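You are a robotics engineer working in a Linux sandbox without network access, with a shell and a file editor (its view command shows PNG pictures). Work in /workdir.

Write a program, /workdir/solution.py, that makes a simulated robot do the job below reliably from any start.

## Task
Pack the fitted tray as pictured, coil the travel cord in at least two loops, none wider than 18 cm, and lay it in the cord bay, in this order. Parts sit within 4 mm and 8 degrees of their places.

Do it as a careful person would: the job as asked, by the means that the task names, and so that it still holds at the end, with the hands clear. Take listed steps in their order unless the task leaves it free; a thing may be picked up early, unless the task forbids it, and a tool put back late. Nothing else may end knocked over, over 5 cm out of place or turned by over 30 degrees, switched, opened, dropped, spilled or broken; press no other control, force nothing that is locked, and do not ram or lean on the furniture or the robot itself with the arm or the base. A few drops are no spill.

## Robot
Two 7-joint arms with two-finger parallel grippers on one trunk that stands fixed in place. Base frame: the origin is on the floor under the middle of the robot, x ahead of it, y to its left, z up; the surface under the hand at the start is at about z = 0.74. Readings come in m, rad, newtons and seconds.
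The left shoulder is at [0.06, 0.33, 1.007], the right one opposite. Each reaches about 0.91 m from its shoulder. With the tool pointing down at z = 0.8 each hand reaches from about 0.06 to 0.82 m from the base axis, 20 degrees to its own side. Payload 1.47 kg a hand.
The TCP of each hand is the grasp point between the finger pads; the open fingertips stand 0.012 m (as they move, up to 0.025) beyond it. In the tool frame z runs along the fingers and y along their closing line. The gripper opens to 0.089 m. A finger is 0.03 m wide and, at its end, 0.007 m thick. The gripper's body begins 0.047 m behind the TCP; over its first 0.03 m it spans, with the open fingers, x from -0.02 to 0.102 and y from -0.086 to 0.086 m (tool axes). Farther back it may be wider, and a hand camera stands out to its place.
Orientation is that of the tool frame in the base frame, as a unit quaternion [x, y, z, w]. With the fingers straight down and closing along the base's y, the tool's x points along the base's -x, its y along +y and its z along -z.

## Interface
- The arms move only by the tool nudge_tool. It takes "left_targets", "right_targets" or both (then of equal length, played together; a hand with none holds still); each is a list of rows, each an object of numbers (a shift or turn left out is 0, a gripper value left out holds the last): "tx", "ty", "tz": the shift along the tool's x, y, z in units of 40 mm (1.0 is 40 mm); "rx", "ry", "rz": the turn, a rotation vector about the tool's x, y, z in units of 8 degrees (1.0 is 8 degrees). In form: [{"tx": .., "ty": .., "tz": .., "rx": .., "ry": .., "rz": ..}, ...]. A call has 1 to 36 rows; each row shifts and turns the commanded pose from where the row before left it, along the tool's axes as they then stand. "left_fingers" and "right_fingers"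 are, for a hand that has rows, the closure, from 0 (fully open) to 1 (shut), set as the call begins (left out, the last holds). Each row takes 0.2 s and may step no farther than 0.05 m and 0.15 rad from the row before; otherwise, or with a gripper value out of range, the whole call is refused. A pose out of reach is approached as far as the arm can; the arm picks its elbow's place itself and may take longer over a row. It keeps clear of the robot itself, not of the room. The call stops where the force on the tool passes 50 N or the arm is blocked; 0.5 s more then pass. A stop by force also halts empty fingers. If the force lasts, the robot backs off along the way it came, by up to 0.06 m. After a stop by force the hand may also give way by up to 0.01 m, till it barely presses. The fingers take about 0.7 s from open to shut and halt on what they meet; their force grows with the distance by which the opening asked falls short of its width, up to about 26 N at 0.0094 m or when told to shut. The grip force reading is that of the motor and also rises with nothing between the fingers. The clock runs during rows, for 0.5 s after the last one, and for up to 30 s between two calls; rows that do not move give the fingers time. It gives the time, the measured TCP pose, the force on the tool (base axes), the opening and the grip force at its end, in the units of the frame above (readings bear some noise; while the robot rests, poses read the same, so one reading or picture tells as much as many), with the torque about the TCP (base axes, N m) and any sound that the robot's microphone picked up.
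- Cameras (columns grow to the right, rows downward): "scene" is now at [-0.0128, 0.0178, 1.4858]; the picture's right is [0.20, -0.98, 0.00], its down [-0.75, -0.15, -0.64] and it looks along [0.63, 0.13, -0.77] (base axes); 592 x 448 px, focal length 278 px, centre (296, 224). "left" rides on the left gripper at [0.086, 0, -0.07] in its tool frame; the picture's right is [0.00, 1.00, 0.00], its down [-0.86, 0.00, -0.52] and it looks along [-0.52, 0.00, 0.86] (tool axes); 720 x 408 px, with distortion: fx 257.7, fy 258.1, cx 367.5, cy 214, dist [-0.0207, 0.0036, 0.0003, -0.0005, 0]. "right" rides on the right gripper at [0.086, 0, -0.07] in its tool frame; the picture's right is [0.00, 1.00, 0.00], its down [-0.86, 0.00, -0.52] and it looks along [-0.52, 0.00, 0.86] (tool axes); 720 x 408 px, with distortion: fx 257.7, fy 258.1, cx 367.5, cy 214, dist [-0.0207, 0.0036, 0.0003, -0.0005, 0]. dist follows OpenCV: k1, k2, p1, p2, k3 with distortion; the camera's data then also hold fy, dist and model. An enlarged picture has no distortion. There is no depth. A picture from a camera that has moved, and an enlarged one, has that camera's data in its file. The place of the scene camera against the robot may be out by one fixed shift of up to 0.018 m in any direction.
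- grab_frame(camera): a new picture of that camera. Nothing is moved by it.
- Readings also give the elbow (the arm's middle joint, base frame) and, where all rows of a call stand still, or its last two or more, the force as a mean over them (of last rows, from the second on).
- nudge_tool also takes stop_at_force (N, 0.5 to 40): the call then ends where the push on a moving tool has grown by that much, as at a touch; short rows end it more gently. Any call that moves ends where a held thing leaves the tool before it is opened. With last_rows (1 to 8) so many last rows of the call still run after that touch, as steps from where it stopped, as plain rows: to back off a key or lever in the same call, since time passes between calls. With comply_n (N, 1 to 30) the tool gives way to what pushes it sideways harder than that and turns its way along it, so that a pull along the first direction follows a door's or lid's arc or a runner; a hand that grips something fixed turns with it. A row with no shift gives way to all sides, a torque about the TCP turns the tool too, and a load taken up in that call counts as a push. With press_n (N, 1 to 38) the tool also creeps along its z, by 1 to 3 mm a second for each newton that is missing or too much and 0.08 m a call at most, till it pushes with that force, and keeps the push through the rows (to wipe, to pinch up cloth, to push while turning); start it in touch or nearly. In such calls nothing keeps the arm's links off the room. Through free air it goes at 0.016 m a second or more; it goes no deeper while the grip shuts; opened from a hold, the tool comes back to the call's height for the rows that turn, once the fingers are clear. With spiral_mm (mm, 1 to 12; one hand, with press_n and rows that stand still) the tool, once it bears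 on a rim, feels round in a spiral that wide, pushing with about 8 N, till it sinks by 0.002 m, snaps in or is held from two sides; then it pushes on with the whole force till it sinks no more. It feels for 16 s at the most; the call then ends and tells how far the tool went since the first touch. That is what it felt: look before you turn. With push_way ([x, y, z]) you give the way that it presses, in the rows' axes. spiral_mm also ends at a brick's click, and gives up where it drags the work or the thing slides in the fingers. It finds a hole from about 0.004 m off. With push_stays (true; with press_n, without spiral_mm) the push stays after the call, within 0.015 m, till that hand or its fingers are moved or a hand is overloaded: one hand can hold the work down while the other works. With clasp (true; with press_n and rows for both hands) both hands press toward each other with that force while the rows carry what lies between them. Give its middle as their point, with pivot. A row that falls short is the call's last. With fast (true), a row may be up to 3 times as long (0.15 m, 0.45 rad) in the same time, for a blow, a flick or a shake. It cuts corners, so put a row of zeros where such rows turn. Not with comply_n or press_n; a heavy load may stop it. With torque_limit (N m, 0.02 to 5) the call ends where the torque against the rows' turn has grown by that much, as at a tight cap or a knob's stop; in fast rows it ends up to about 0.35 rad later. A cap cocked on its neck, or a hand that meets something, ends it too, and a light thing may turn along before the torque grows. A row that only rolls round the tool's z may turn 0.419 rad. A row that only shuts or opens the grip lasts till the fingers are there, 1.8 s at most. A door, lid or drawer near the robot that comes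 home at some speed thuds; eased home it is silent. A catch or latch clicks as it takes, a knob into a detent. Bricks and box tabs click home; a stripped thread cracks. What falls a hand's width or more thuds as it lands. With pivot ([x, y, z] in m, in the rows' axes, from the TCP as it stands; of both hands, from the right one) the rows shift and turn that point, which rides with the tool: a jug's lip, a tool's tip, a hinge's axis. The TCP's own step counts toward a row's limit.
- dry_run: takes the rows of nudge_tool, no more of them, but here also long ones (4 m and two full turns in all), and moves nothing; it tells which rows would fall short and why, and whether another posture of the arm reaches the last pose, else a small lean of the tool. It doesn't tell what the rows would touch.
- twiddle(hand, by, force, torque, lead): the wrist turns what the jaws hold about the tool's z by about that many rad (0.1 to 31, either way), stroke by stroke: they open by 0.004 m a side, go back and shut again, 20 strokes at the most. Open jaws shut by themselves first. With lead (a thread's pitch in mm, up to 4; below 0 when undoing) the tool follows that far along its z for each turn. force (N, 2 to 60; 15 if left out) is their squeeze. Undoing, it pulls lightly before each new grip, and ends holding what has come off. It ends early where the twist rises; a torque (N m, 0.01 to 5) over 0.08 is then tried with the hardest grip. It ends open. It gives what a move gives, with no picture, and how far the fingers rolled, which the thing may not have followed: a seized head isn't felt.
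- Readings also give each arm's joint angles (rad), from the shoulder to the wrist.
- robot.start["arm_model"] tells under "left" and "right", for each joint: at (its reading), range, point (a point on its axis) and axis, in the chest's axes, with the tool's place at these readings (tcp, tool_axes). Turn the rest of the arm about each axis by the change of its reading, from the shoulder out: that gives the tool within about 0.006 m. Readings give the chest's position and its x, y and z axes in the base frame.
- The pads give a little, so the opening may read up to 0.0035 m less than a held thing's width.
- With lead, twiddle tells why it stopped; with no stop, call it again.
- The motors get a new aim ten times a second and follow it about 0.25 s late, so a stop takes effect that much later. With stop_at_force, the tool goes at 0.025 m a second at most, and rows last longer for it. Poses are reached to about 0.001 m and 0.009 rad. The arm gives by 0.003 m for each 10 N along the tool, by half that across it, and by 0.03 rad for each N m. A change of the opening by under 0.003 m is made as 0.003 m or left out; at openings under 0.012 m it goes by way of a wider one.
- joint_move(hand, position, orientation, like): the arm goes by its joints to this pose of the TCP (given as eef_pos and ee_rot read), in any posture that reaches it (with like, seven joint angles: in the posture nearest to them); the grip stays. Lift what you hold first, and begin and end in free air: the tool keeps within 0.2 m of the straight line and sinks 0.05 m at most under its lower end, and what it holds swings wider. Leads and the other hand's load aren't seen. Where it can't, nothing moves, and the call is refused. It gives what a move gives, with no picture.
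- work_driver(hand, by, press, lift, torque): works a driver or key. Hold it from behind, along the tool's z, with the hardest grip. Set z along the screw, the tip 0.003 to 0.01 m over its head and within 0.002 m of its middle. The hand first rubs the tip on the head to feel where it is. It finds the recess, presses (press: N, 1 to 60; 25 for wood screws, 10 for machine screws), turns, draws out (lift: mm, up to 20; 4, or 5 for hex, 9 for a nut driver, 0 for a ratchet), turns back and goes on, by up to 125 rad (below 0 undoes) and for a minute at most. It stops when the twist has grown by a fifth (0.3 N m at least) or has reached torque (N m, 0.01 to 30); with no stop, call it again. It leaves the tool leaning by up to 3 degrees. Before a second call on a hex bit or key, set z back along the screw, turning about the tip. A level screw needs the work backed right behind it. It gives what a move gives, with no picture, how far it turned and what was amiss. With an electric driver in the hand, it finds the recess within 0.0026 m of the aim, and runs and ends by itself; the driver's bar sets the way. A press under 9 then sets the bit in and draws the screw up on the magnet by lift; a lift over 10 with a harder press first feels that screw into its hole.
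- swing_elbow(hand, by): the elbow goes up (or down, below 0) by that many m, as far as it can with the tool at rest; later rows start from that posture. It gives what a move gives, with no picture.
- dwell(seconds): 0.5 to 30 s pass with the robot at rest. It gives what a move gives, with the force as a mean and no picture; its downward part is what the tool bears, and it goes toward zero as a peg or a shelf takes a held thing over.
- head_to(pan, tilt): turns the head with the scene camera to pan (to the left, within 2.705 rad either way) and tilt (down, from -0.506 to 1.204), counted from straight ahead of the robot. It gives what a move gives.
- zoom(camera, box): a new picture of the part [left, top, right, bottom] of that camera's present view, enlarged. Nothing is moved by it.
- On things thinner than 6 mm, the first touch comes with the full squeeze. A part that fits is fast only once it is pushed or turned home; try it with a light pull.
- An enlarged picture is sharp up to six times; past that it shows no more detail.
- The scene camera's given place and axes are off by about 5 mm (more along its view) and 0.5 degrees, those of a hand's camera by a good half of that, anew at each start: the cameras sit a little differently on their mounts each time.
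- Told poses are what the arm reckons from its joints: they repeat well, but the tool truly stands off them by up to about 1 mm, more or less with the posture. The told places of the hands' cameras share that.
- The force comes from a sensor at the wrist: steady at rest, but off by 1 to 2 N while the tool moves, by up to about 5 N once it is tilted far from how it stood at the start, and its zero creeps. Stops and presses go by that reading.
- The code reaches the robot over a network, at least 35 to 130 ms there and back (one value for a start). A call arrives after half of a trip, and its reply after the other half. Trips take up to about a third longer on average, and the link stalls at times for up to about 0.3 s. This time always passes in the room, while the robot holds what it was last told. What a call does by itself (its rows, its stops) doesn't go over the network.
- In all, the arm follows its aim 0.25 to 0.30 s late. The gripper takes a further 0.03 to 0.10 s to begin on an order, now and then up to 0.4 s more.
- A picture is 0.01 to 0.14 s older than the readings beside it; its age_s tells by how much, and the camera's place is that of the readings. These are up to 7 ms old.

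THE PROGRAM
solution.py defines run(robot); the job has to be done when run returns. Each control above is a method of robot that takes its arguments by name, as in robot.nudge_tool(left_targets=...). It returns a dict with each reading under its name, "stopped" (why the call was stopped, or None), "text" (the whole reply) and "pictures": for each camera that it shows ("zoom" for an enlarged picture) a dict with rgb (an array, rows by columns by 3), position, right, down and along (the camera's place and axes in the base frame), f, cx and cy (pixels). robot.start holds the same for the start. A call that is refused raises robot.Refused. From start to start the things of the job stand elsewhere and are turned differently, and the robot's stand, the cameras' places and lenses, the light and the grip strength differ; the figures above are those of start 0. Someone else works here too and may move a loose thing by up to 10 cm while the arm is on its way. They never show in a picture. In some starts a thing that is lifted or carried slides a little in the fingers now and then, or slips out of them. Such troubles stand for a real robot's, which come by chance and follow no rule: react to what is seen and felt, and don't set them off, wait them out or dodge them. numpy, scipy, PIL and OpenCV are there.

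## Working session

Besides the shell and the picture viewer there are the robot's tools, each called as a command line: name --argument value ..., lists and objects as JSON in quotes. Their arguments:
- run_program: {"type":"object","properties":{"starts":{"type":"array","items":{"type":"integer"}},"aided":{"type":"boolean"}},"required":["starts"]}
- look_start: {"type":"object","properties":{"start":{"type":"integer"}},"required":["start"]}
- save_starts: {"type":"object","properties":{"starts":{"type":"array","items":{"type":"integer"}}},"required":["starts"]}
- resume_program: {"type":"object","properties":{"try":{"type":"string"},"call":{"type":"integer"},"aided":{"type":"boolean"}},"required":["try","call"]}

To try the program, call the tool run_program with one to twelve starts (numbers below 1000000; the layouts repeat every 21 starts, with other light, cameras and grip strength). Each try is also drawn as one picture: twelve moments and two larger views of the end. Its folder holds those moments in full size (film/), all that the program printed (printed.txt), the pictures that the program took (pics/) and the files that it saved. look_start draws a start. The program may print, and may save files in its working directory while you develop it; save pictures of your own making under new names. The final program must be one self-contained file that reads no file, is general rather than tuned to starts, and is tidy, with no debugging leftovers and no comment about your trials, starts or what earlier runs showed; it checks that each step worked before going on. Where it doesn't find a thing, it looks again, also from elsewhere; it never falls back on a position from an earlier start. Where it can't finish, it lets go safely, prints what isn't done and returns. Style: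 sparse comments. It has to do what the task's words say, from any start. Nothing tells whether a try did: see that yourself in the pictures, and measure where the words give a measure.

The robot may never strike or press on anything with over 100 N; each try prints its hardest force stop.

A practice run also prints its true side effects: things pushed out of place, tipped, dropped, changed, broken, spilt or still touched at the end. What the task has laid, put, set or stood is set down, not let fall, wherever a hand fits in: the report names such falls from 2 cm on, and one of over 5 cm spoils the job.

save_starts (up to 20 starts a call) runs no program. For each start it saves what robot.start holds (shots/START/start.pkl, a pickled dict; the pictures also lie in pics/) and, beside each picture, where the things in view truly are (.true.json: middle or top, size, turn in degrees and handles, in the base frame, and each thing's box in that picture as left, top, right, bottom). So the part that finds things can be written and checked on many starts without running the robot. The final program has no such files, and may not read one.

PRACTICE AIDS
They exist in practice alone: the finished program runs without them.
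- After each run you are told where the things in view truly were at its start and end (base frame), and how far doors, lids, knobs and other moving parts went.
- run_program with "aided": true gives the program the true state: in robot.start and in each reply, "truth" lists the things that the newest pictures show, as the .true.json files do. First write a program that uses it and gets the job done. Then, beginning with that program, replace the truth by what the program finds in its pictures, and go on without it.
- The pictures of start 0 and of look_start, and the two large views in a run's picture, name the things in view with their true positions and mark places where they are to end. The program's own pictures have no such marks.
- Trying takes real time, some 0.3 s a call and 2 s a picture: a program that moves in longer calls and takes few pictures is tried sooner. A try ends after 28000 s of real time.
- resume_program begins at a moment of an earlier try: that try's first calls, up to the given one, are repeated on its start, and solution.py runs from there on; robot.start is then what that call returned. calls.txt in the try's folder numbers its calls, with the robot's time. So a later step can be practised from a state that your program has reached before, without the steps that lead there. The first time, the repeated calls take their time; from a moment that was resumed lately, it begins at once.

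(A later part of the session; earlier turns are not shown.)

```bash
cd /workdir; cat dev/src/30_fit.py dev/src/35_tray.py dev/src/40_parts.py dev/src/45_find.py dev/src/50_room.py dev/src/60_trace.py
```

```text
# ---------------------------------------------------------------- fitting models to edges

def find_edges(image, uv, normals, reach, falling=False):
    """Distance along each normal to the nearest clear edge (bright to dark if falling), else NaN."""
    steps = np.arange(-reach - 1, reach + 1.1, 0.5)
    profile = sample(image, uv[:, None] + steps[:, None] * normals[:, None])
    slope = profile[:, :-2] - profile[:, 2:]
    slope = slope if falling else np.linalg.norm(slope, axis=2) / 1.7
    hidden, slope = np.isnan(slope).any(1), np.nan_to_num(slope)
    peaks = np.where((slope[:, 1:-1] >= slope[:, :-2]) & (slope[:, 1:-1] >= slope[:, 2:]), slope[:, 1:-1], 0)
    i = (np.sqrt(peaks.clip(0)) * np.exp(-0.5 * (steps[2:-2] / reach) ** 2)).argmax(1)
    a, b, c = (slope[np.arange(len(uv)), i + k] for k in range(3))
    offset = steps[i + 2] + 0.25 * np.clip((a - c) / (a - 2 * b + c - 1e-9), -1, 1)
    return np.where((peaks[np.arange(len(uv)), i] > 2) & ~hidden, offset, np.nan)


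def settle(guess, spread, gather, reaches):
    """Robust fit; gather(x, reach) finds edges and gives their distances as a function of x.

    Gives the parameters and the share of the visible edge points that agree with them."""
    guess, spread = np.array(guess, float), np.array(spread, float)
    x, error = guess, np.zeros(0)
    for reach in reaches:
        distances = gather(x, reach)
        error = distances(x)
        J = np.array([distances(x + 1e-5 * e) - error for e in np.eye(len(x))]).T / 1e-5
        found, step = ~np.isnan(error), np.zeros(len(x))
        J, r = J[found], error[found]
        for scale in np.geomspace(reach, max(0.5, reach / 6), 6):
            w = 0.3 / (1 + ((r + J @ step) / scale) ** 2) / max(1, reach / 3) ** 2
            step = -np.linalg.solve((J.T * w) @ J + np.diag(spread ** -2), J.T @ (w * r) + (x - guess) / spread ** 2)
        x = x + step
        error[found] += J @ step
    return x, (np.abs(error) < 1.2).sum() / max(len(error), 30)


def masked(view, pieces=()):
    """The picture with the gripper and these pieces blanked out."""
    image = view.rgb.copy()
    image[view.gripper() | view.cover(pieces)] = np.nan
    return image


# ---------------------------------------------------------------- the tray

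TRAY_HALF = vec(0.125, 0.188)
RING_TOP = TABLE + 0.0175
RINGS = {"nozzle": (0.090, 0.150, 0.0282), "spray": (0.090, 0.028, 0.0167), "diffuser": (0.010, 0.048, 0.0427)}
RING_WALL = 0.0024


def tray_edges(eye, inner):
    """Points on the tray's level edges, and their bright-to-dark directions, in its own frame."""
    edges = []

    def line(a, b, z, way):
        points = np.linspace([*a, z], [*b, z], int(np.linalg.norm(np.subtract(a, b)) / 0.006))
        edges.append(np.c_[points, np.tile([*way, 0], (len(points), 1))])

    for way in vec([1, 0], [-1, 0], [0, 1], [0, -1]):
        side = way[::-1] * (TRAY_HALF - 0.015)
        z = RIM if inner or eye[:2] @ way < np.abs(way) @ TRAY_HALF else TABLE
        line(way * TRAY_HALF - side, way * TRAY_HALF + side, z, way)
        if inner:
            middle, side = vec(0.090, 0.085) + way * [0.0211, 0.0242], way[::-1] * 0.017
            line(middle - side, middle + side, RING_TOP, way)
    if inner:
        for sign in (-1, 1):
            line((0.0452 + sign * 0.0018, -0.17), (0.0452 + sign * 0.0018, -0.02), RIM, (sign, 0))
            line((-0.045, -0.0102 + sign * 0.0018), (0.035, -0.0102 + sign * 0.0018), RIM, (0, sign))
        for x, y, radius in RINGS.values():
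            ways = yawed(np.arange(0, 2 * np.pi, 0.005 / radius))[:, :, 0]
            edges.append(np.c_[vec(x, y, RING_TOP) + radius * ways, -ways])
            edges.append(np.c_[vec(x, y, RING_TOP) + (radius + RING_WALL) * ways, ways])
    return np.split(np.concatenate(edges), 2, axis=1)


def from_tray(tray, points):
    return points @ yawed(tray[2]).T + [tray[0], tray[1], 0]


def to_tray(tray, points):
    return (points - [tray[0], tray[1], 0]) @ yawed(tray[2])


def warmth(image):
    return np.log((image[..., 0] + 4) / (image[..., 2] + 4))


def spot_tray(view):
    """Rough pose (x, y, yaw) of the warm rectangle on the cool table, or None."""
    step = 0.004
    image = warmth(masked(view))
    middle = view.on_plane(view.centre, TABLE) * [1, 1, 0]
    grid = np.mgrid[-100:101, -125:126, 0:1][..., 0].transpose(1, 2, 0) * step + UP * (TABLE + 0.015)
    a, b = np.round(2 * TRAY_HALF / step / 2).astype(int)
    best = (0.08, None)
    for yaw in np.radians(np.arange(-20, 21, 4)):
        points = middle + grid @ yawed(yaw).T
        flat = sample(image, view.project(points))
        known = np.isfinite(flat).astype(np.float32)

        def mean(top, bottom, left, right):
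            kernel = np.zeros((2 * a + 13, 2 * b + 13), np.float32)
            kernel[top:bottom, left:right] = 1
            total, count = (cv2.filter2D(m, -1, kernel, borderType=cv2.BORDER_CONSTANT)
                            for m in (np.nan_to_num(flat), known))
            return np.where(count > 0.25 * kernel.sum(), total / (count + 1), np.nan)

        steps = [mean(6, 12, 6, -6) - mean(0, 6, 6, -6), mean(6, -6, 6, 12) - mean(6, -6, 0, 6),
                 mean(6, -6, -12, -6) - mean(6, -6, -6, None)]
        score = np.nan_to_num(np.prod(np.clip(steps, 0, None), 0) ** (1 / 3))
        i = np.unravel_index(score.argmax(), score.shape)
        if score[i] > best[0]:
            best = (score[i], vec(*points[i][:2], yaw))
    return best[1]


def fit_tray(views, tray, hidden=(), hands=None, reaches=(9, 5, 3, 2, 1.5)):
    """The tray's pose from its edges; with hands (one for each view) their camera mounts are fitted too."""
    images = [masked(view, hidden) for view in views]
    owners = list(dict.fromkeys(hands or []))

    def mount(x):
        for view, hand in zip(views, hands or []):
            view.place(x[3 + 6 * owners.index(hand):][:6])

    def gather(x, reach):
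        mount(x)
        marks = []
        for view, image in zip(views, images):
            image = image[..., 0].copy() if reach < 4 else 100 * warmth(image)
            points, ways = tray_edges(to_tray(x, view.p), reach < 4)
            uv, out, on = (view.project(from_tray(x, points + 1e-4 * d)) for d in (0, ways, np.cross(ways, UP)))
            normals = unit(on - uv)[:, ::-1] * [1, -1]
            normals *= np.sign((normals * (out - uv)).sum(1))[:, None]
            seen = np.isfinite(sample(image, uv))
            uv, normals = uv[seen], normals[seen]
            offsets = find_edges(image, uv, normals, reach * max(1, view.scale(from_tray(x, UP * RIM)) / 800), True)
            marks.append((points[seen], uv + offsets[:, None] * normals, normals))

        def distances(y):
            mount(y)
            return np.concatenate([((view.project(from_tray(y, points)) - uv) * normals).sum(1)
                                   for view, (points, uv, normals) in zip(views, marks)])
        return distances

    x, share = settle(np.concatenate([tray] + [hand.mount for hand in owners]),
                      [0.02, 0.02, 0.05] + [0.004, 0.004, 0.005, 0.006, 0.006, 0.006] * len(owners), gather, reaches)
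    mount(x)
    for i, hand in enumerate(owners):
        hand.mount = x[3 + 6 * i:][:6]
    return x[:3], share


# ---------------------------------------------------------------- the parts

def loft(levels, a, b=None, power=2.0, corners=40):
    """Convex pieces between rounded sections along z, from millimetres."""
    angle = np.arange(corners) * 2 * np.pi / corners
    circle = np.c_[np.cos(angle), np.sin(angle)]
    sections = [np.c_[np.sign(circle) * np.abs(circle) ** (2 / e) * [x, y], np.full(corners, z)] / 1000
                for z, x, y, e in np.broadcast(levels, a, a if b is None else b, power)]
    return [np.r_[low, high] for low, high in zip(sections, sections[1:])]


def laid(pieces, way, at=(0, 0, 0)):
    """The same pieces with their z along a level direction."""
    axes = np.array([np.cross(UP, way), UP, way])
    return [piece @ axes + at for piece in pieces]


HANDLE_WAY = yawed(np.radians(-101.3))[:, 0]
SHAPES = {
    "diffuser": loft([0, 13, 18, 28.5, 36.5, 56], [40, 40, 37, 29.2, 25.5, 25.5]),
    "nozzle": loft([0, 15.5, 27.7, 35.6, 44.4, 54], [25.5, 25.5, 27.2, 27.6, 28, 28],
                   [25.5, 25.5, 20, 15.5, 10.4, 7.5], [2, 2, 2.3, 2.55, 2.7, 3]),
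    "adapter": loft([0, 38.5], 19, 16, 12) + loft([38.5, 40], [19, 17.8], [16, 14.8], 12),
    "spray": loft([0, 49.3], 14) + loft([49.3, 58], 10.3) + loft([58, 69.7], 5.6),
    "cap": loft([0, 22.6, 24], [14, 14, 12.55]),
    "brush": laid(loft([-75, -71, 7], [5, 8, 8]) + loft([7, 73], 15.7), vec(1, 0, 0), 0.0155 * UP),
    "dryer": laid(loft([0, 3, 10, 20, 32, 60, 80, 100, 120, 140, 162],
                       [8.5, 16.8, 24, 29.9, 34.5, 36.6, 33.6, 28.9, 25.1, 21.9, 20.7]), vec(1, 0, 0))
    + laid(loft([25, 52, 100, 119, 120, 136], [16.8, 17.8, 16.4, 13.1, 6.5, 5], [14, 14.8, 13.9, 12.7, 7.9, 4], 2.8),
           HANDLE_WAY, (0.054, 0, 0)),
    "plug": laid(loft([-34, -15.3, -13, 10.6, 13.3, 17.9], [5.4, 6.9, 9.6, 13.4, 16.9, 16.3],
                      [5.2, 7, 7.8, 9, 9, 9]), vec(1, 0, 0)),
}


def frame(p, R):
    T = np.eye(4)
    T[:3, :3], T[:3, 3] = R, p
    return T


def moved(T, points):
    return points @ T[:3, :3].T + T[:3, 3]


def placed(name, T):
    return [moved(T, piece) for piece in SHAPES[name]]


def outline(view, pieces, step):
    """Points that make up the silhouette of the pieces, and its outward normals in the picture."""
    hulls = []
    for piece in pieces:
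        uv = view.project(piece)
        ring = cv2.convexHull(uv.astype(np.float32), returnPoints=False)[:, 0]
        ring = np.r_[ring, ring[0]]
        sides = np.diff(uv[ring], axis=0)
        normals = unit(sides)[:, ::-1] * [1, -1]
        hulls.append((piece[ring], np.r_[0, np.linalg.norm(sides, axis=1).cumsum()], normals,
                      (uv[ring[1:]] * normals).sum(1)))
    points, ways = [], []
    for corners, length, normals, _ in hulls:
        s = np.arange(step / 2, length[-1], max(step, length[-1] / 400))
        points.append(np.array([np.interp(s, length, c) for c in corners.T]).T)
        ways.append(normals[np.searchsorted(length, s) - 1])
    points, ways = np.concatenate(points), np.concatenate(ways)
    beyond = view.project(points) + 0.6 * ways
    free = np.all([(beyond @ normals.T - level).max(1) > 0 for _, _, normals, level in hulls], 0)
    return points[free], ways[free]


def fit_shape(name, T, views, spread, reaches, about=None, hidden=()):
    """The pose near T at which the shape's silhouette meets the edges, and the share that does.

    spread: how far it may shift (m) and turn (rad) along the axes of the frame about; reaches in mm."""
    about = frame(T[:3, 3], np.eye(3)) if about is None else about
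    free = np.flatnonzero(spread)
    images = [masked(view, hidden) for view in views]
    inside = np.linalg.solve(about, T)

    def pose(x):
        change = np.zeros(6)
        change[free] = x
        return about @ frame(change[:3], turn(change[3:])) @ inside

    def gather(x, reach):
        marks, now = [], pose(x)
        for view, image in zip(views, images):
            scale = view.scale(now[:3, 3]) / 1000
            points, normals = outline(view, placed(name, now), max(2.5, 2 * scale))
            seen = np.isfinite(sample(image, view.project(points))[:, 0])
            if seen.sum() > 5:
                uv, normals = view.project(points[seen]), normals[seen]
                offsets = find_edges(image, uv, normals, max(1.5, reach * scale))
                marks.append((view, moved(np.linalg.inv(now), points[seen]), uv + offsets[:, None] * normals,
                              normals / max(scale, 0.7)))
        return lambda y: np.concatenate([np.zeros(0)] + [
            ((view.project(moved(pose(y), points)) - uv) * normals).sum(1) for view, points, uv, normals in marks])

    x, share = settle(np.zeros(len(free)), np.array(spread)[free], gather, reaches)
    return pose(x), share


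# ---------------------------------------------------------------- finding the parts

# Logarithmic brightness, red/green and blue/green against the table, then the spread of each.
PAINTS = {
    "table": (-0.15, 0.0, 0.0, 0.3, 0.02, 0.02),
    "tray": (-0.15, 0.17, -0.22, 0.4, 0.03, 0.04),
    "grey": (-0.7, 0.06, -0.02, 0.3, 0.025, 0.02),
    "white": (0.0, 0.1, -0.07, 0.35, 0.028, 0.025),
    "black": (-1.7, 0.06, -0.04, 0.45, 0.08, 0.07),
    "pink": (-0.3, 0.5, 0.08, 0.45, 0.17, 0.07),
    "wood": (-0.7, 0.31, -0.32, 0.45, 0.07, 0.11),
    "blue": (-0.7, -0.26, 0.36, 0.4, 0.11, 0.12),
}
COATS = {
    "diffuser": ["black grey"] * 3 + ["black"] * 2,
    "nozzle": ["grey"] * 4 + ["grey black"],
    "adapter": ["white grey", "white"],
    "spray": ["pink white", "white", "white"],
    "cap": ["pink"] * 2,
    "brush": ["wood", "wood", "wood black"],
    "dryer": ["blue black"] * 3 + ["blue"] * 5 + ["blue black"] * 7,
    "plug": ["black"] * 5,
}
# The turn after which a part looks the same again; round parts have none.
PERIODS = {"nozzle": np.pi, "adapter": np.pi, "brush": 2 * np.pi, "dryer": 2 * np.pi, "plug": 2 * np.pi}


def tones(image):
    r, g, b = np.moveaxis(np.log(image + 6), -1, 0)
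    return np.stack([(r + g + b) / 3, r - g, b - g], -1)


def table_tint(views, tray):
    """The colour of the table in one camera's pictures, taken round the front of the tray."""
    spots = from_tray(tray, box_points(np.arange(-0.3, 0.1, 0.01), np.arange(-0.35, 0.35, 0.01), [TABLE]))
    spots = spots[(np.abs(to_tray(tray, spots)[:, :2]) > TRAY_HALF + 0.04).any(1)]
    return np.nanmedian(np.concatenate([tones(sample(masked(view), view.project(spots))) for view in views]), 0)


def paints(view):
    """How likely each pixel shows each paint; NaN on the gripper."""
    if view.paints is None:
        tone = tones(view.rgb) - view.tint.astype(np.float32)
        free = ~view.gripper()
        ground = [tone[..., 0][free & (np.abs(tone[..., 1:] - PAINTS[name][1:3]).max(2) < 0.04)] - brighter
                  for name, brighter in (("table", 0), ("tray", 0.12))]
        tone[..., 0] -= np.percentile(np.concatenate(ground + [np.zeros(200)]), 70)
        fits = {name: (1 + (((tone - p[:3]) / p[3:]) ** 2).sum(2) / 8) ** -5.5 / p[3:].prod()
                for name, p in zip(PAINTS, np.float32(list(PAINTS.values())))}
        total = np.where(free, sum(fits.values()) + 3, np.nan)
        view.paints = {name: fit / total for name, fit in fits.items()}
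    return view.paints


def coat(view, names):
    return sum(paints(view)[name] for name in names.split())


def average(values, axis=None, default=0.0):
    """Mean of the known values, drawn toward the default where there are hardly any."""
    return (np.nansum(values, axis) + 0.5 * default) / (np.isfinite(values).sum(axis) + 0.5)


def likeness(name, T, views):
    """How well the colours inside the silhouette suit the part, in the worse half of the views."""
    rates = []
    for view in views:
        best = np.full(view.rgb.shape[:2], -1, np.float32)
        for piece, names in zip(placed(name, T), COATS[name]):
            mask = view.cover([piece.mean(0) + 0.9 * (piece - piece.mean(0))])
            best[mask] = np.maximum(best[mask], coat(view, names)[mask])
        if (best >= 0).sum() > 80:
            rates.append(best[best >= 0].mean())
    return np.mean(sorted(rates)[:len(rates) // 2 + 1]) if rates else 0.0


def guesses(name, views, spots, postures, count=4):
    """Likely poses of a part that lies in one of the postures at one of the spots, by colour alone."""
    inner, outer, images = [], [], []
    for piece, names in zip(SHAPES[name], COATS[name]):
        way = piece[2::10] - piece.mean(0)
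        inner.append(piece.mean(0) + 0.7 * way)
        outer.append(piece[2::10] + 0.008 * unit(way))
        images.append([coat(view, names) for view in views])

    def rate(points, pictures):
        return average(np.array([sample(image, view.project(points)) for view, image in zip(views, pictures)]), 0, 0.3)

    core = len(inner) // 2
    rated = []
    for posture in postures:
        turned = frame(moved(posture, inner[core].mean(0)) * [-1, -1, 0], np.eye(3)) @ posture
        rough = rate(spots[:, None] + moved(turned, inner[core][::3]), images[core]).mean(1)
        near = spots[np.argsort(-rough)[:min(2500, (rough > 0.35).sum() + 1)], None]
        score = np.mean([rate(near + moved(turned, a), pictures).mean(1) ** 2
                         - 0.6 * rate(near + moved(turned, b), pictures).mean(1) ** 2
                         for a, b, pictures in zip(inner, outer, images)], 0)
        rated += [(score[i], near[i, 0], turned) for i in np.argsort(-score)[:150]]
    picks = []
    for _, spot, turned in sorted(rated, key=lambda entry: -entry[0]):
        alike = [np.abs(turned[:2, :2] - other[:2, :2]).max() for at, other in picks if np.abs(spot - at).max() < 0.025]
        if len(picks) < count and len(alike) < 2 and min(alike, default=1) > 0.6:
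            picks.append((spot, turned))
    return [frame(spot, np.eye(3)) @ turned for spot, turned in picks]


def best_fit(name, starts, views, spread, reaches, **options):
    """The best pose reached from several starts, and its score from 0 to 1."""
    fits = [fit_shape(name, T, views, spread, reaches, **options) for T in starts]
    return max([(T, share * likeness(name, T, views)) for T, share in fits], key=lambda fit: fit[1])


def find(name, views, spots):
    """The best pose of a part that rests at one of the spots, and its score."""
    rest = frame(0.042 * UP, turn([0.24, 0.14, 0])) if name == "dryer" else frame(0.009 * UP * (name == "plug"), np.eye(3))
    yaws = np.arange(0, PERIODS.get(name, 0.1), np.pi / 8 if name in ("nozzle", "adapter") else np.pi / 16)
    spread = vec(0.01, 0.01, 0, 0, 0, 0.3 * (name in PERIODS))
    starts = guesses(name, views, spots, [frame(0, yawed(yaw)) @ rest for yaw in yaws], 6 if name in PERIODS else 4)
    T, _ = best_fit(name, starts, views, spread, (7, 5, 3, 2))
    twists = {"nozzle": (0, -0.3, 0.3), "adapter": (0, np.pi / 2)}.get(name, (0,))
    for _ in range(2):
        starts = [frame(T[:3, 3] + shift, yawed(twist) @ T[:3, :3])
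                  for twist in twists for shift in box_points((-0.002, 0.002), (-0.002, 0.002), [0])]
        T, score = best_fit(name, starts + [T], views, spread, (4, 2.5, 1.5, 1.5))
    return T, score


# ---------------------------------------------------------------- what stands in the way

CELL = 0.004
CORNER = vec(-0.3, -0.9)
CELLS = np.mgrid[0:400, 0:420, 0:1][..., 0].transpose(1, 2, 0) * CELL + [*CORNER, TABLE]
TRAY_BLOCKS = [  # x from, x to, y from, y to and height in mm, in the tray's frame
    (-125, 125, -188, 188, 5), (-125, -121, -188, 188, 29), (121, 125, -188, 188, 29), (-125, 125, -188, -184, 29),
    (-125, 125, 184, 188, 29), (43, 47, -188, -8, 29), (-55, 47, -12, -8, 29), (-35, 55, 3, 93, 18),
    (62, 118, 9, 180, 18), (71, 99, -37, -17, 24), (63, 106, -177, -105, 24), (21, 38, 109, 171, 43),
    (-33, -17, 98, 180, 43), (-118, -112, 125, 155, 43), (-98, -53, 30, 54, 43)]


def stamp(heights, pieces):
    """Raise a height map to the tops of these convex pieces."""
    for piece in pieces:
        hull = cv2.convexHull(((piece[:, :2] - CORNER)[:, ::-1] / CELL * 8).round().astype(np.int32))
        layer = cv2.fillConvexPoly(np.zeros_like(heights), hull, float(piece[:, 2].max()), shift=3)
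        np.maximum(heights, layer, out=heights)
    return heights


class Room:
    """A height map of everything on and round the table."""

    def __init__(self):
        self.seen = np.full(CELLS.shape[:2], TABLE, np.float32)

    def carve(self, views, tray):
        """Keep standing only what hides the bare table or the tray's floor in all of these views."""
        box = [from_tray(tray, box_points((-0.126, 0.126), (-0.189, 0.189), (TABLE, RIM)))]
        bare = [cv2.GaussianBlur(coat(view, "table") + coat(view, "tray") * view.cover(box), (0, 0), 0.7) for view in views]
        cells = np.argwhere(CELLS[..., 0] > tray[0] - 0.36)
        for z in np.r_[np.arange(TABLE, 0.83, 0.005), np.arange(0.83, 1.0, 0.015), 2]:
            points = CELLS[tuple(cells.T)] + (min(z, 1.0) - TABLE) * UP
            values = np.array([sample(image, view.project(points)) for view, image in zip(views, bare)])
            free = (values > 0.7).any(0)
            known = free | (np.isfinite(values).sum(0) >= 2) | (z > TABLE)
            self.seen[tuple(cells[known].T)] = z
            cells = cells[known & ~free]
            if not len(cells):
                break


# ---------------------------------------------------------------- tracing the cord

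CORD_LENGTH = 1.10
CORD_STEP = 0.01


def cord_evidence(view):
    """Per pixel: 1 on thin black lines, about a half where it cannot be told, else 0."""
    grey = view.rgb.mean(2)
    width = view.f * 0.005 / max(view.p[2] - FLOOR, 0.1)
    ground = cv2.morphologyEx(grey, cv2.MORPH_CLOSE, disc(2.2 * width))
    level = np.median(grey)
    black = np.clip((0.72 - grey / level) / 0.36, 0, 1)
    thin = np.clip((0.85 - grey / (ground + 1)) / 0.45, 0, 1)
    evidence = black * np.maximum(thin, 0.45)
    evidence[view.gripper()] = 0.45
    return cv2.GaussianBlur(evidence.astype(np.float32), (0, 0), 0.25 * width)


def trace_cord(views, root, way, tray, beam=250):
    """The cord's middle line from its root on, by a beam search over all views; with its support."""
    maps = [cord_evidence(view) for view in views]
    widths = [view.f * 0.0035 / (view.p[2] - FLOOR) for view in views]
    bends = np.array(list(itertools.product(np.arange(-4, 5) * 0.09, np.arange(-2, 3) * 0.11)))
    shifts = np.array(list(itertools.product(*[np.arange(-3, 4) * 0.002] * 3)))
    paths = (root + shifts)[:, None]
    angles = np.tile([heading(way), np.arcsin(way[2])], (len(paths), 1))
    last, cost, support = np.zeros((len(paths), 2)), 2e4 * (shifts ** 2).sum(1), np.zeros((len(paths), 0))
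    for _ in range(int(round(CORD_LENGTH / CORD_STEP))):
        a = angles[:, None] + bends
        step = CORD_STEP * np.stack([np.cos(a[..., 0]) * np.cos(a[..., 1]),
                                     np.sin(a[..., 0]) * np.cos(a[..., 1]), np.sin(a[..., 1])], -1)
        ends = paths[:, -1, None] + step
        seen = np.array([sample(m, v.project(np.stack([ends, ends - step / 2])), 0.45).mean(0)
                         for m, v in zip(maps, views)])
        lowest = np.where((np.abs(ends - tray)[..., :2] < [0.125, 0.188]).all(-1), FLOOR, TABLE)
        height = ends[..., 2] - lowest - 0.0025
        prior = (cost[:, None] + 2.0 * (bends ** 2).sum(1) + 2.0 * ((bends - last[:, None]) ** 2).sum(-1)
                 + 0.5 * np.abs(height) + 150 * np.maximum(-0.002 - height, 0))
        picks = np.argsort((prior + 2 * (1 - seen.mean(0))).ravel())[:8 * beam]
        cells = np.c_[ends.reshape(-1, 3)[picks] / [0.002, 0.002, 0.003], a.reshape(-1, 2)[picks] / 0.15]
        picks = picks[np.sort(np.unique(cells.round() @ 1009.0 ** np.arange(5), return_index=True)[1])]
        i, j = np.unravel_index(picks[:3 * beam], prior.shape)
        seen = seen[:, i, j]
        if paths.shape[1] > 12:
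            for k, view in enumerate(views):  # pixels that the path already explains count less
                old, new = view.project(paths[:, :-10]), view.project(ends[i, j])[:, None]
                n = np.arange(len(i))
                near = np.clip(((old[i] - new) ** 2).sum(-1).argmin(1), 1, old.shape[1] - 2)
                along, off = unit(old[i, near + 1] - old[i, near - 1]), new[:, 0] - old[i, near]
                off -= along * np.clip((off * along).sum(1), -2 * widths[k], 2 * widths[k])[:, None]
                seen[k, n] *= np.clip(np.linalg.norm(off, axis=1) / widths[k], 0.5, 1)
        total = prior[i, j] + 2 * (1 - seen.mean(0))
        keep = np.argsort(total)[:beam]
        i, j, cost = i[keep], j[keep], total[keep]
        paths, angles, last = np.concatenate([paths[i], ends[i, j, None]], 1), a[i, j], bends[j]
        support = np.c_[support[i], seen.mean(0)[keep]]
    return paths[0], support[0]
```

```bash
cd /workdir; for f in shim.py lib.py data.py e_survey.py t_find.py layouts.py e_flip.py cma.py pq.py; do echo "#### $f"; cat dev/$f; done
```

```text
#### shim.py
import pickle
def shim(robot):
    if 'arm_model' not in robot.start:
        r = robot.dwell(seconds=0.5); robot.start.update({k: v for k, v in r.items() if k != 'pictures'})
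        robot.start['chest position'] = [0, 0, 0]; robot.start['chest axes'] = np.eye(3); robot.start['arm_model'] = {}
        for h, g in (('left', 1), ('right', -1)):
            y = .33 * g
            robot.start['arm_model'][h] = dict(at=[0] * 7, range=[[-3.05433, 3.05433], [-2.02458, 2.05949], [-3.05433, 3.05433], [-0.05236, 3.15905], [-3.05433, 3.05433], [-1.65806, 3.10669], [-3.05433, 3.05433]],
                 point=[[.06, y, 1.007], [.06, y, 1.007], [.06, y, 1.3], [.1125, y, 1.3], [.035, y, 1.6425], [.035, y, 1.6425], [-.041, y, 1.7395]],
                 axis=[[0, 0, -g], [0, 1., 0]] * 3 + [[0, 0, -g]], tcp=[-.041, y, 1.8893], tool_axes=np.diag([-1., -1, 1]))
SAVED = []; TAG = ['']
_init = View.__init__
def _keep(self, picture, tcp, gap, mount, tint=None):
    _init(self, picture, tcp, gap, mount, tint); self.n = len(SAVED)
    SAVED.append(dict(picture, tcp=tcp, gap=gap, mount=np.array(mount), tint=tint, tag=TAG[0]))
View.__init__ = _keep
def dump(): pickle.dump(SAVED, open('pics.pkl', 'wb'))
CAL0 = {'left': np.array([-2.0, 0.8, -8.1, 0.7, -0.3, 2.3]) / 1000, 'right': np.array([-3.2, -0.4, 3.5, -0.3, -0.9, -4.3]) / 1000}
np.set_printoptions(precision=4, suppress=True, linewidth=200)
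#### lib.py
import glob as _g, os as _o
for _f in sorted(_g.glob('/workdir/dev/src/*.py')): exec(compile(open(_f).read(), _f, 'exec'))
import pickle, time, sys
from mont import mont
np.set_printoptions(precision=4, suppress=True, linewidth=200)
def load(run, tag=None):
    d = sorted(_g.glob(f'/workdir/runs/{run}*'))[0]; out = []
    for p in pickle.load(open(d + '/pics.pkl', 'rb')):
        if 'mount' in p and (tag is None or p['tag'] == tag):
            v = View(p, p['tcp'], p['gap'], p['mount'], p.get('tint')); v.raw = p; v.tag = p['tag']; out.append(v)
    return out
def dots(v, X, col=(255, 0, 0), im=None, r=1.2):
    im = np.ascontiguousarray(v.raw['rgb']).copy() if im is None else im
    for u in v.project(np.reshape(X, (-1, 3))):
        if np.abs(u).max() < 5e3: cv2.circle(im, tuple(np.round(u * 16).astype(int)), int(r * 16), col, -1, cv2.LINE_AA, 4)
    return im
def fakestart():
    return pickle.load(open('/workdir/shots/0/start.pkl', 'rb'))
#### data.py
from lib import *
import json,os
NAMES={'diffuser':'diffuser bowl','nozzle':'styling nozzle','adapter':'plug adapter','spray':'heat spray','cap':'heat spray cap','brush':'round brush','dryer':'blue travel dryer','plug':'travel dryer plug'}
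class H:
    def __init__(s): s.mount=np.zeros(6)
def survey(s):
    from layouts import truth
    V=load(f'014_start{s}'); f=f'/tmp/cal{s}.pkl'; L,R=H(),H(); hands=[L if v.tag in 'LD' else R for v in V]
    if not os.path.exists(f):
        for v in V: v.place(np.zeros(6))
        tray,sh=fit_tray(V,spot_tray(V[0]),hands=hands); pickle.dump((tray,L.mount,R.mount,sh),open(f,'wb'))
    tray,L.mount,R.mount,sh=pickle.load(open(f,'rb'))
    for v,h in zip(V,hands): v.place(h.mount)
    for h in (L,R):
        W=[v for v,k in zip(V,hands) if k is h]; t=table_tint(W,tray)
        for v in W: v.tint=t
    T=truth(s); T.update(json.load(open(f'/workdir/runs/014_start{s}/truth.json'))); P={}
    for n,k in NAMES.items():
        t=T[k]; P[n]=frame(vec(*t['centre'][:2],TABLE),yawed(np.radians(t['yaw'])))
    P['dryer']=frame(vec(tray[0]+.028,tray[1]+.393,.782),turn([.24,.14,-.022])); P['plug']=frame(P['plug'][:3,3]+[0,0,.009],yawed(-np.pi/2))
    return V,tray,P,sh
#### e_survey.py
def run(robot):
    shim(robot); link = Link(robot); L, R = Hand(link, 'left'), Hand(link, 'right')
    import json
    try:
        TAG[0] = 'L'
        R.jump(vec(.35, -.4, 1.05), aim(0))
        L.jump(*viewpoint(vec(.55, .09, 1.17), vec(.58, .09, .74), 0)); v = L.look(); tray = spot_tray(v); print('spot', tray)
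        tray, sh = fit_tray([v], tray); print(tray, sh)
        VL = [v]; c = vec(tray[0], tray[1], .74)
        for e, t, f in (((-.06, .05, .27), (-.02, .02, 0), -100), ((-.06, -.06, .27), (-.02, -.02, 0), 70)):
            L.jump(*viewpoint(c + e, c + t, np.radians(f))); VL.append(L.look()); print(L.read('joint angles'), L.read('elbow'))
        TAG[0] = 'D'
        for e, t, f in (((-.05, .2, .3), (.05, .35, 0), 30), ((.1, .25, .3), (.08, .35, 0), 20)):
            L.jump(*viewpoint(c + e, c + t, np.radians(f))); L.look(); print(L.read('joint angles'), L.read('elbow'))
        L.jump(vec(.45, c[1] + .24, 1.1), aim(0))
        TAG[0] = 'R'; VR = []
        for e, t, f in (((-.06, -.05, .27), (-.02, -.02, 0), 100), ((-.1, -.02, .3), (-.05, -.02, 0), 0), ((-.08, -.12, .3), (-.03, -.1, 0), -70)):
            R.jump(*viewpoint(c + e, c + t, np.radians(f))); VR.append(R.look())
        tray, sh = fit_tray(VL + VR, tray, hands=[L] * 3 + [R] * 3); print(tray, sh, L.mount * 1000, R.mount * 1000)
        TAG[0] = 'P'
        for e, t, f in (((-.18, -.37, .33), (-.16, -.37, 0), 0), ((.14, -.34, .33), (.16, -.34, 0), 0), ((-.02, -.55, .35), (-.0, -.42, 0), 90), ((-.06, -.25, .35), (-.02, -.33, 0), -70)):
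            R.jump(*viewpoint(c + e, c + t, np.radians(f))); R.look()
        T = {}
        for cam in ('right', 'scene'):
            for t in robot.grab_frame(camera=cam).get('truth', []): T[t['name']] = t
        json.dump(T, open('truth.json', 'w'))
    finally: dump()
#### t_find.py
from data import *
for s in eval(sys.argv[1]):
    V,tray,P,sh=survey(s); o=f'{s} '
    for n in NAMES:
        W=[v for v in V if v.tag in ('D' if n=='dryer' else 'P')]
        sp=box_points(np.arange(.3,1.0,.005),np.arange(.2,.55,.005) if n=='dryer' else np.arange(-.62,-.05,.005),[TABLE]); t=time.time()
        T,sc=find(n,W,sp); t=time.time()-t
        d=(T[:3,3]-P[n][:3,3])*1000; e=np.degrees(wrap(rotvec(T[:3,:3]@P[n][:3,:3].T)[2],PERIODS[n])) if n in PERIODS else 0
        bad=np.linalg.norm(d)>3 or abs(e)>6
        o+=f'{n[:3]} {sc:.2f}'+(f' !!({d[0]:.0f},{d[1]:.0f},{e:.0f})' if bad else '')
        if len(sys.argv)>2: o+='/%.2f'%find(n,W,sp[np.linalg.norm((sp-P[n][:3,3])[:,:2],axis=1)>(.09 if n in('brush','dryer') else .045)])[1]
        o+=f' {t:.1f}s| '
    print(o,flush=True)
#### layouts.py
import json,glob,pickle,numpy as np
names=['fitted tray','diffuser bowl','styling nozzle','plug adapter','heat spray','heat spray cap','round brush','blue travel dryer','travel dryer plug']
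def truth(s):
    T={}
    for f in glob.glob(f'/workdir/shots/{s}/pics/*.true.json'):
        for t in json.load(open(f))['things']: T[t['name']]=t
    return T
if __name__=='__main__':
  for s in range(20):
    T=truth(s); st=pickle.load(open(f'shots/{s}/start.pkl','rb'))
    print(s,' '.join('%s(%.3f,%.3f,%d)'%(n.split()[-1][:4],*T[n]['centre'][:2],T[n]['yaw']) if n in T else '-' for n in names), st['left_eef_pos'],st['right_eef_pos'])
  print(st.keys())
  print({k:v for k,v in truth(3).items() if k not in names})
#### e_flip.py
TRAYC = vec(.625, .11, 0)
def tool(h, lx=0, ly=0): return turn(np.radians([ly, -lx, 0])) @ aim(np.radians(h))
def stroke(hand, keys, step=.025):
    poses = []
    for a, b in zip(keys, keys[1:]):
        n = max(1, int(np.ceil(max(np.linalg.norm(b[:3] - a[:3]) / step, abs(b[3] - a[3]) / 7.4))))
        poses += [(k[:3], tool(*k[3:])) for k in np.linspace(a, b, n + 1)[1:]]
    s = hand.follow(poses); print('stroke', s, hand.p - keys[-1][:3], np.degrees(np.linalg.norm(rotvec(hand.R.T @ tool(*keys[-1][3:])))).round(1), hand.read('joint angles').round(2), hand.gap, hand.read('wrist_force'), hand.read('gripper_force'))
def survey(hand, tag, eyes=((.42, -.25, .42, -.25), (.62, -.05, .52, -.02), (.35, -.05, .42, 0), (.45, .1, .45, .13))):
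    TAG[0] = tag; V = []
    for e in eyes:
        hand.jump(*viewpoint(vec(*e[:2], 1.12), vec(*e[2:], .74), 1.57)); V.append(hand.look())
    X, s = trace_cord(V, TRAYC + vec(-.084, .002, .781), vec(-.196, -.98, 0), TRAYC); print(tag, 'support', s.mean().round(2), s.min().round(2)); np.save(f'trace_{tag}.npy', X); hand.jump(vec(.35, -.35, 1.0), aim(0))
    return X
def run(robot):
    shim(robot); link = Link(robot); L, R = Hand(link, 'left'), Hand(link, 'right'); L.mount, R.mount = CAL0['left'], CAL0['right']
    def tr(): print([(t['name'], t.get('centre', t.get('top'))) for t in robot.grab_frame(camera='scene')['truth'] if 'bay' in t['name'] or 'tray' in t['name']])
    try:
        robot.head_to(pan=0.1, tilt=0.87)
        L.jump(vec(.42, .36, 1.1), aim(0)); R.fingers(0)
        X = survey(R, 'a')
        n = 31; p = X[n]; h = np.degrees(heading(X[n + 2] - X[n - 2])); h = (h + 360) % 360 - 360; print('grip', p, h)
        k = vec(p[0], p[1], TABLE + .0255, max(h, -180), 0, 0)
        L.jump(k[:3] + .08 * UP, tool(k[3])); L.fingers(.04); stroke(L, [k + vec(0, 0, .08, 0, 0, 0), k]); print(L.fingers(0), L.read('gripper_force'))
        mid = vec(.591, .003, .934, 14, 0, 0); up = k + (mid - k) * [.15, .15, 0, .1, 0, 0]; up[2] += .08
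        keys = [k, up, mid, vec(.64, -.04, .85, 120, -16, -15), vec(.654, .03, .788, 55, -16, -15)]
        for i in range(4):
            stroke(L, keys[i:i + 2]); link.call('dwell', seconds=.5); r = robot.zoom(camera='scene', box=[150, 130, 450, 357])['pictures']['zoom']; SAVED.append(dict(r, tag=f's{i}')); tr()
        L.fingers(.016); tr(); L.move(L.p - .09 * L.R[:, 2]); tr(); L.move(L.p + .1 * UP); L.jump(vec(.42, .36, 1.1), aim(0))
        X = survey(R, 'b')
    finally: dump()
#### cma.py
import numpy as np,time
from multiprocessing import Pool
def cma(fn,x0,sig,gens,lam=16,seed=0,log=None,T=1e9):
    """plain CMA-ES in units of sig"""
    x0=np.array(x0,float); sig=np.array(sig,float); n=len(x0); rng=np.random.default_rng(seed); mu=lam//2
    w=np.log(mu+.5)-np.log(np.arange(1,mu+1)); w/=w.sum(); me=1/(w**2).sum()
    cc=(4+me/n)/(n+4+2*me/n); cs=(me+2)/(n+me+5); c1=2/((n+1.3)**2+me); cm=min(1-c1,2*(me-2+1/me)/((n+2)**2+me)); ds=1+cs+2*max(0,np.sqrt((me-1)/(n+1))-1)
    m=np.zeros(n); C=np.eye(n); s=1.; pc=np.zeros(n); ps=np.zeros(n); chi=np.sqrt(n)*(1-1/(4*n)); best=(1e18,x0); t0=time.time()
    with Pool(2) as pool:
        for g in range(gens):
            D,B=np.linalg.eigh(C); D=np.sqrt(np.maximum(D,1e-12)); Z=rng.normal(size=(lam,n)); Y=Z*D@B.T; X=x0+(m+s*Y)*sig
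            F=np.array(pool.starmap(fn,[(x,g) for x in X],1)); i=np.argsort(F)[:mu]
            if F[i[0]]<best[0]: best=(F[i[0]],X[i[0]])
            y=w@Y[i]; m=m+s*y; ps=(1-cs)*ps+np.sqrt(cs*(2-cs)*me)*(B@(w@Z[i])); pc=(1-cc)*pc+np.sqrt(cc*(2-cc)*me)*y
            C=(1-c1-cm)*C+c1*np.outer(pc,pc)+cm*(Y[i].T*w)@Y[i]; s*=np.exp(cs/ds*(np.linalg.norm(ps)/chi-1))
            print(g,round(F.min(),2),round(float(np.median(F)),2),'s',round(s,2),np.round(x0+m*sig,3).tolist(),flush=True)
            if time.time()-t0>T: break
    return x0+m*sig,best
#### pq.py
from rod2 import *; import sys,time,functools,pickle
from cma import cma
def world3(seed,spread=1.):
    g=np.random.default_rng(seed); e=lambda v:np.exp(g.normal()*v*spread); n=lambda v:g.normal()*v*spread
    r=Sim(Lg=.137*e(.07),gj=1.4*e(.2),mu=.465*e(.12),mutray=.45*e(.2),muc=.7*e(.25),mplug=.0257*e(.25),dr=(-.03+n(.1),-.24+n(.08),-.115+n(.04)),dz=-.001,drop=.029,lscale=1.013+n(.005),mroot=1.9,tau=.032,N=40 if spread==0 else int(g.integers(38,43))); seated(r); return r
def curve(r):
    X=r.nodes(); u=np.arange(len(X))*r.l; s=np.arange(0,u[-1],.005); return np.array([np.interp(s,u,c) for c in X.T]).T,s
def crossing(r):
    X,s=curve(r); D=np.linalg.norm(X[:,None,:2]-X[:,:2],axis=2); D[(s[:,None]>s-.25)|(s<.85)|(s[:,None]<.35)]=9; i,j=np.unravel_index(D.argmin(),D.shape)
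    a=np.degrees(np.unwrap(np.arctan2(*np.gradient(X,axis=0)[:,1::-1].T)))
    return dict(d=D[i,j],s0=s[i],s1=s[j],tail=s[-1]-s[j],p=(X[i]+X[j])/2,a0=a[i],a1=a[j]-360,dz=X[j,2]-X[i,2],z=X[i:j,2].max())
from cal2 import drag,A as REAL
SH={'left':np.array([[.06,.33],[.06,.38],[.01,.38]]),'right':np.array([[.06,-.33],[.06,-.28],[.01,-.28]])}
LAM=np.radians(np.arange(0,60.))
def leaned(r,k,window=False):
    """adds the outward lean that the arm needs; books what breaks its limits"""
    k=np.r_[k,np.zeros(6-len(k))]; d=k[:2]-r.sh; R=np.linalg.norm(d); u=d/R
    ok=np.hypot(R-.247*np.sin(LAM)-.076*np.cos(LAM),k[2]+.247*np.cos(LAM)-.076*np.sin(LAM)-1.007)<.638; need=(ok.argmax() if ok.any() else 60)-k[4:]@u
    if R>.62 and need>0: k[4:]+=need*u
    ah=np.degrees(np.arctan2(d[1],d[0])); r.bad+=window*max(0,abs(k[3]-180-ah)-167)*.5+max(0,np.hypot(*k[4:])-28)*.5+max(0,.29-k[0])*300
    return k
def path(r,keys,ims=None,d=0,window=False):
    for k in keys:
        k=leaned(r,k,window); r.to(k+d,rest=0,speed=.15)
        if ims is not None: ims.append(show(r,str(np.round(k[:4],2).tolist())))
def pinch(r,c,gap=.04,dh=0):
    a=(c['a0']+c['a1'])/2+dh; p=c['p']; k=leaned(r,np.array([p[0],p[1],r.floor(p)+.0247,a,0,0])); r.setgap(gap); r.go(k+[0,0,.05,0,0,0],k,rest=0); r.jaws(.0058,.5); idx=r.between(); r.weld(idx); return idx
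def start(seed,ims=None):
    r=world3(seed); r.sh=SH['right'][seed%3]
    if seed%2: drag(r,REAL,2.5)
    if ims is not None: ims.append(show(r))
    r.plug(-90); a=r.at.copy(); path(r,[a+[0,0,.04,0,0,0],[.40,-.55,1.0,-80]],ims); r.wait(.3); return r
def dirn(a): return np.array([np.cos(np.radians(a)),np.sin(np.radians(a)),0])
def cross_over(r,s0=.6,delta=55,tail=.025,ims=None):
    X,s=curve(r); i=int(s0/.005); t=X[i+4]-X[i-4]; a0=np.degrees(np.arctan2(t[1],t[0])); a1=a0+360-delta; p=X[i]+(tail+.03)*dirn(a1); r.plug(250); a=r.at.copy()
    k=np.array([p[0],p[1],.7655,a1,0,0]); up=np.array([0,0,.025,0,0,0]); path(r,[a+up,k+up,k]); r.drop(.04,.3)
    if ims is not None: ims.append(show(r,'crossed'))
def txt(c): return ' '.join(f'{k} {np.round(v,0 if k[0]=="a" else 3)}' for k,v in c.items())
if __name__=='__main__':
    ims=[]
    for seed in range(4):
        I=[]; r=start(seed,I); path(r,[[.62,-.36,.86,-10],[.74,-.26,.82,70],[.68,-.15,.82,150],[.56,-.15,.81,230],[.51,-.21,.767,280]],I); r.drop(.04,.3); cross_over(r,ims=I); print(txt(crossing(r))); cross_over(r,ims=I); print(txt(crossing(r))); ims+=I[2:5]+I[6:]
    sheet(ims,7); cv2.imwrite('/tmp/a.png',cv2.resize(cv2.imread('/tmp/a.png'),None,fx=.8,fy=.8,interpolation=cv2.INTER_AREA))
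```

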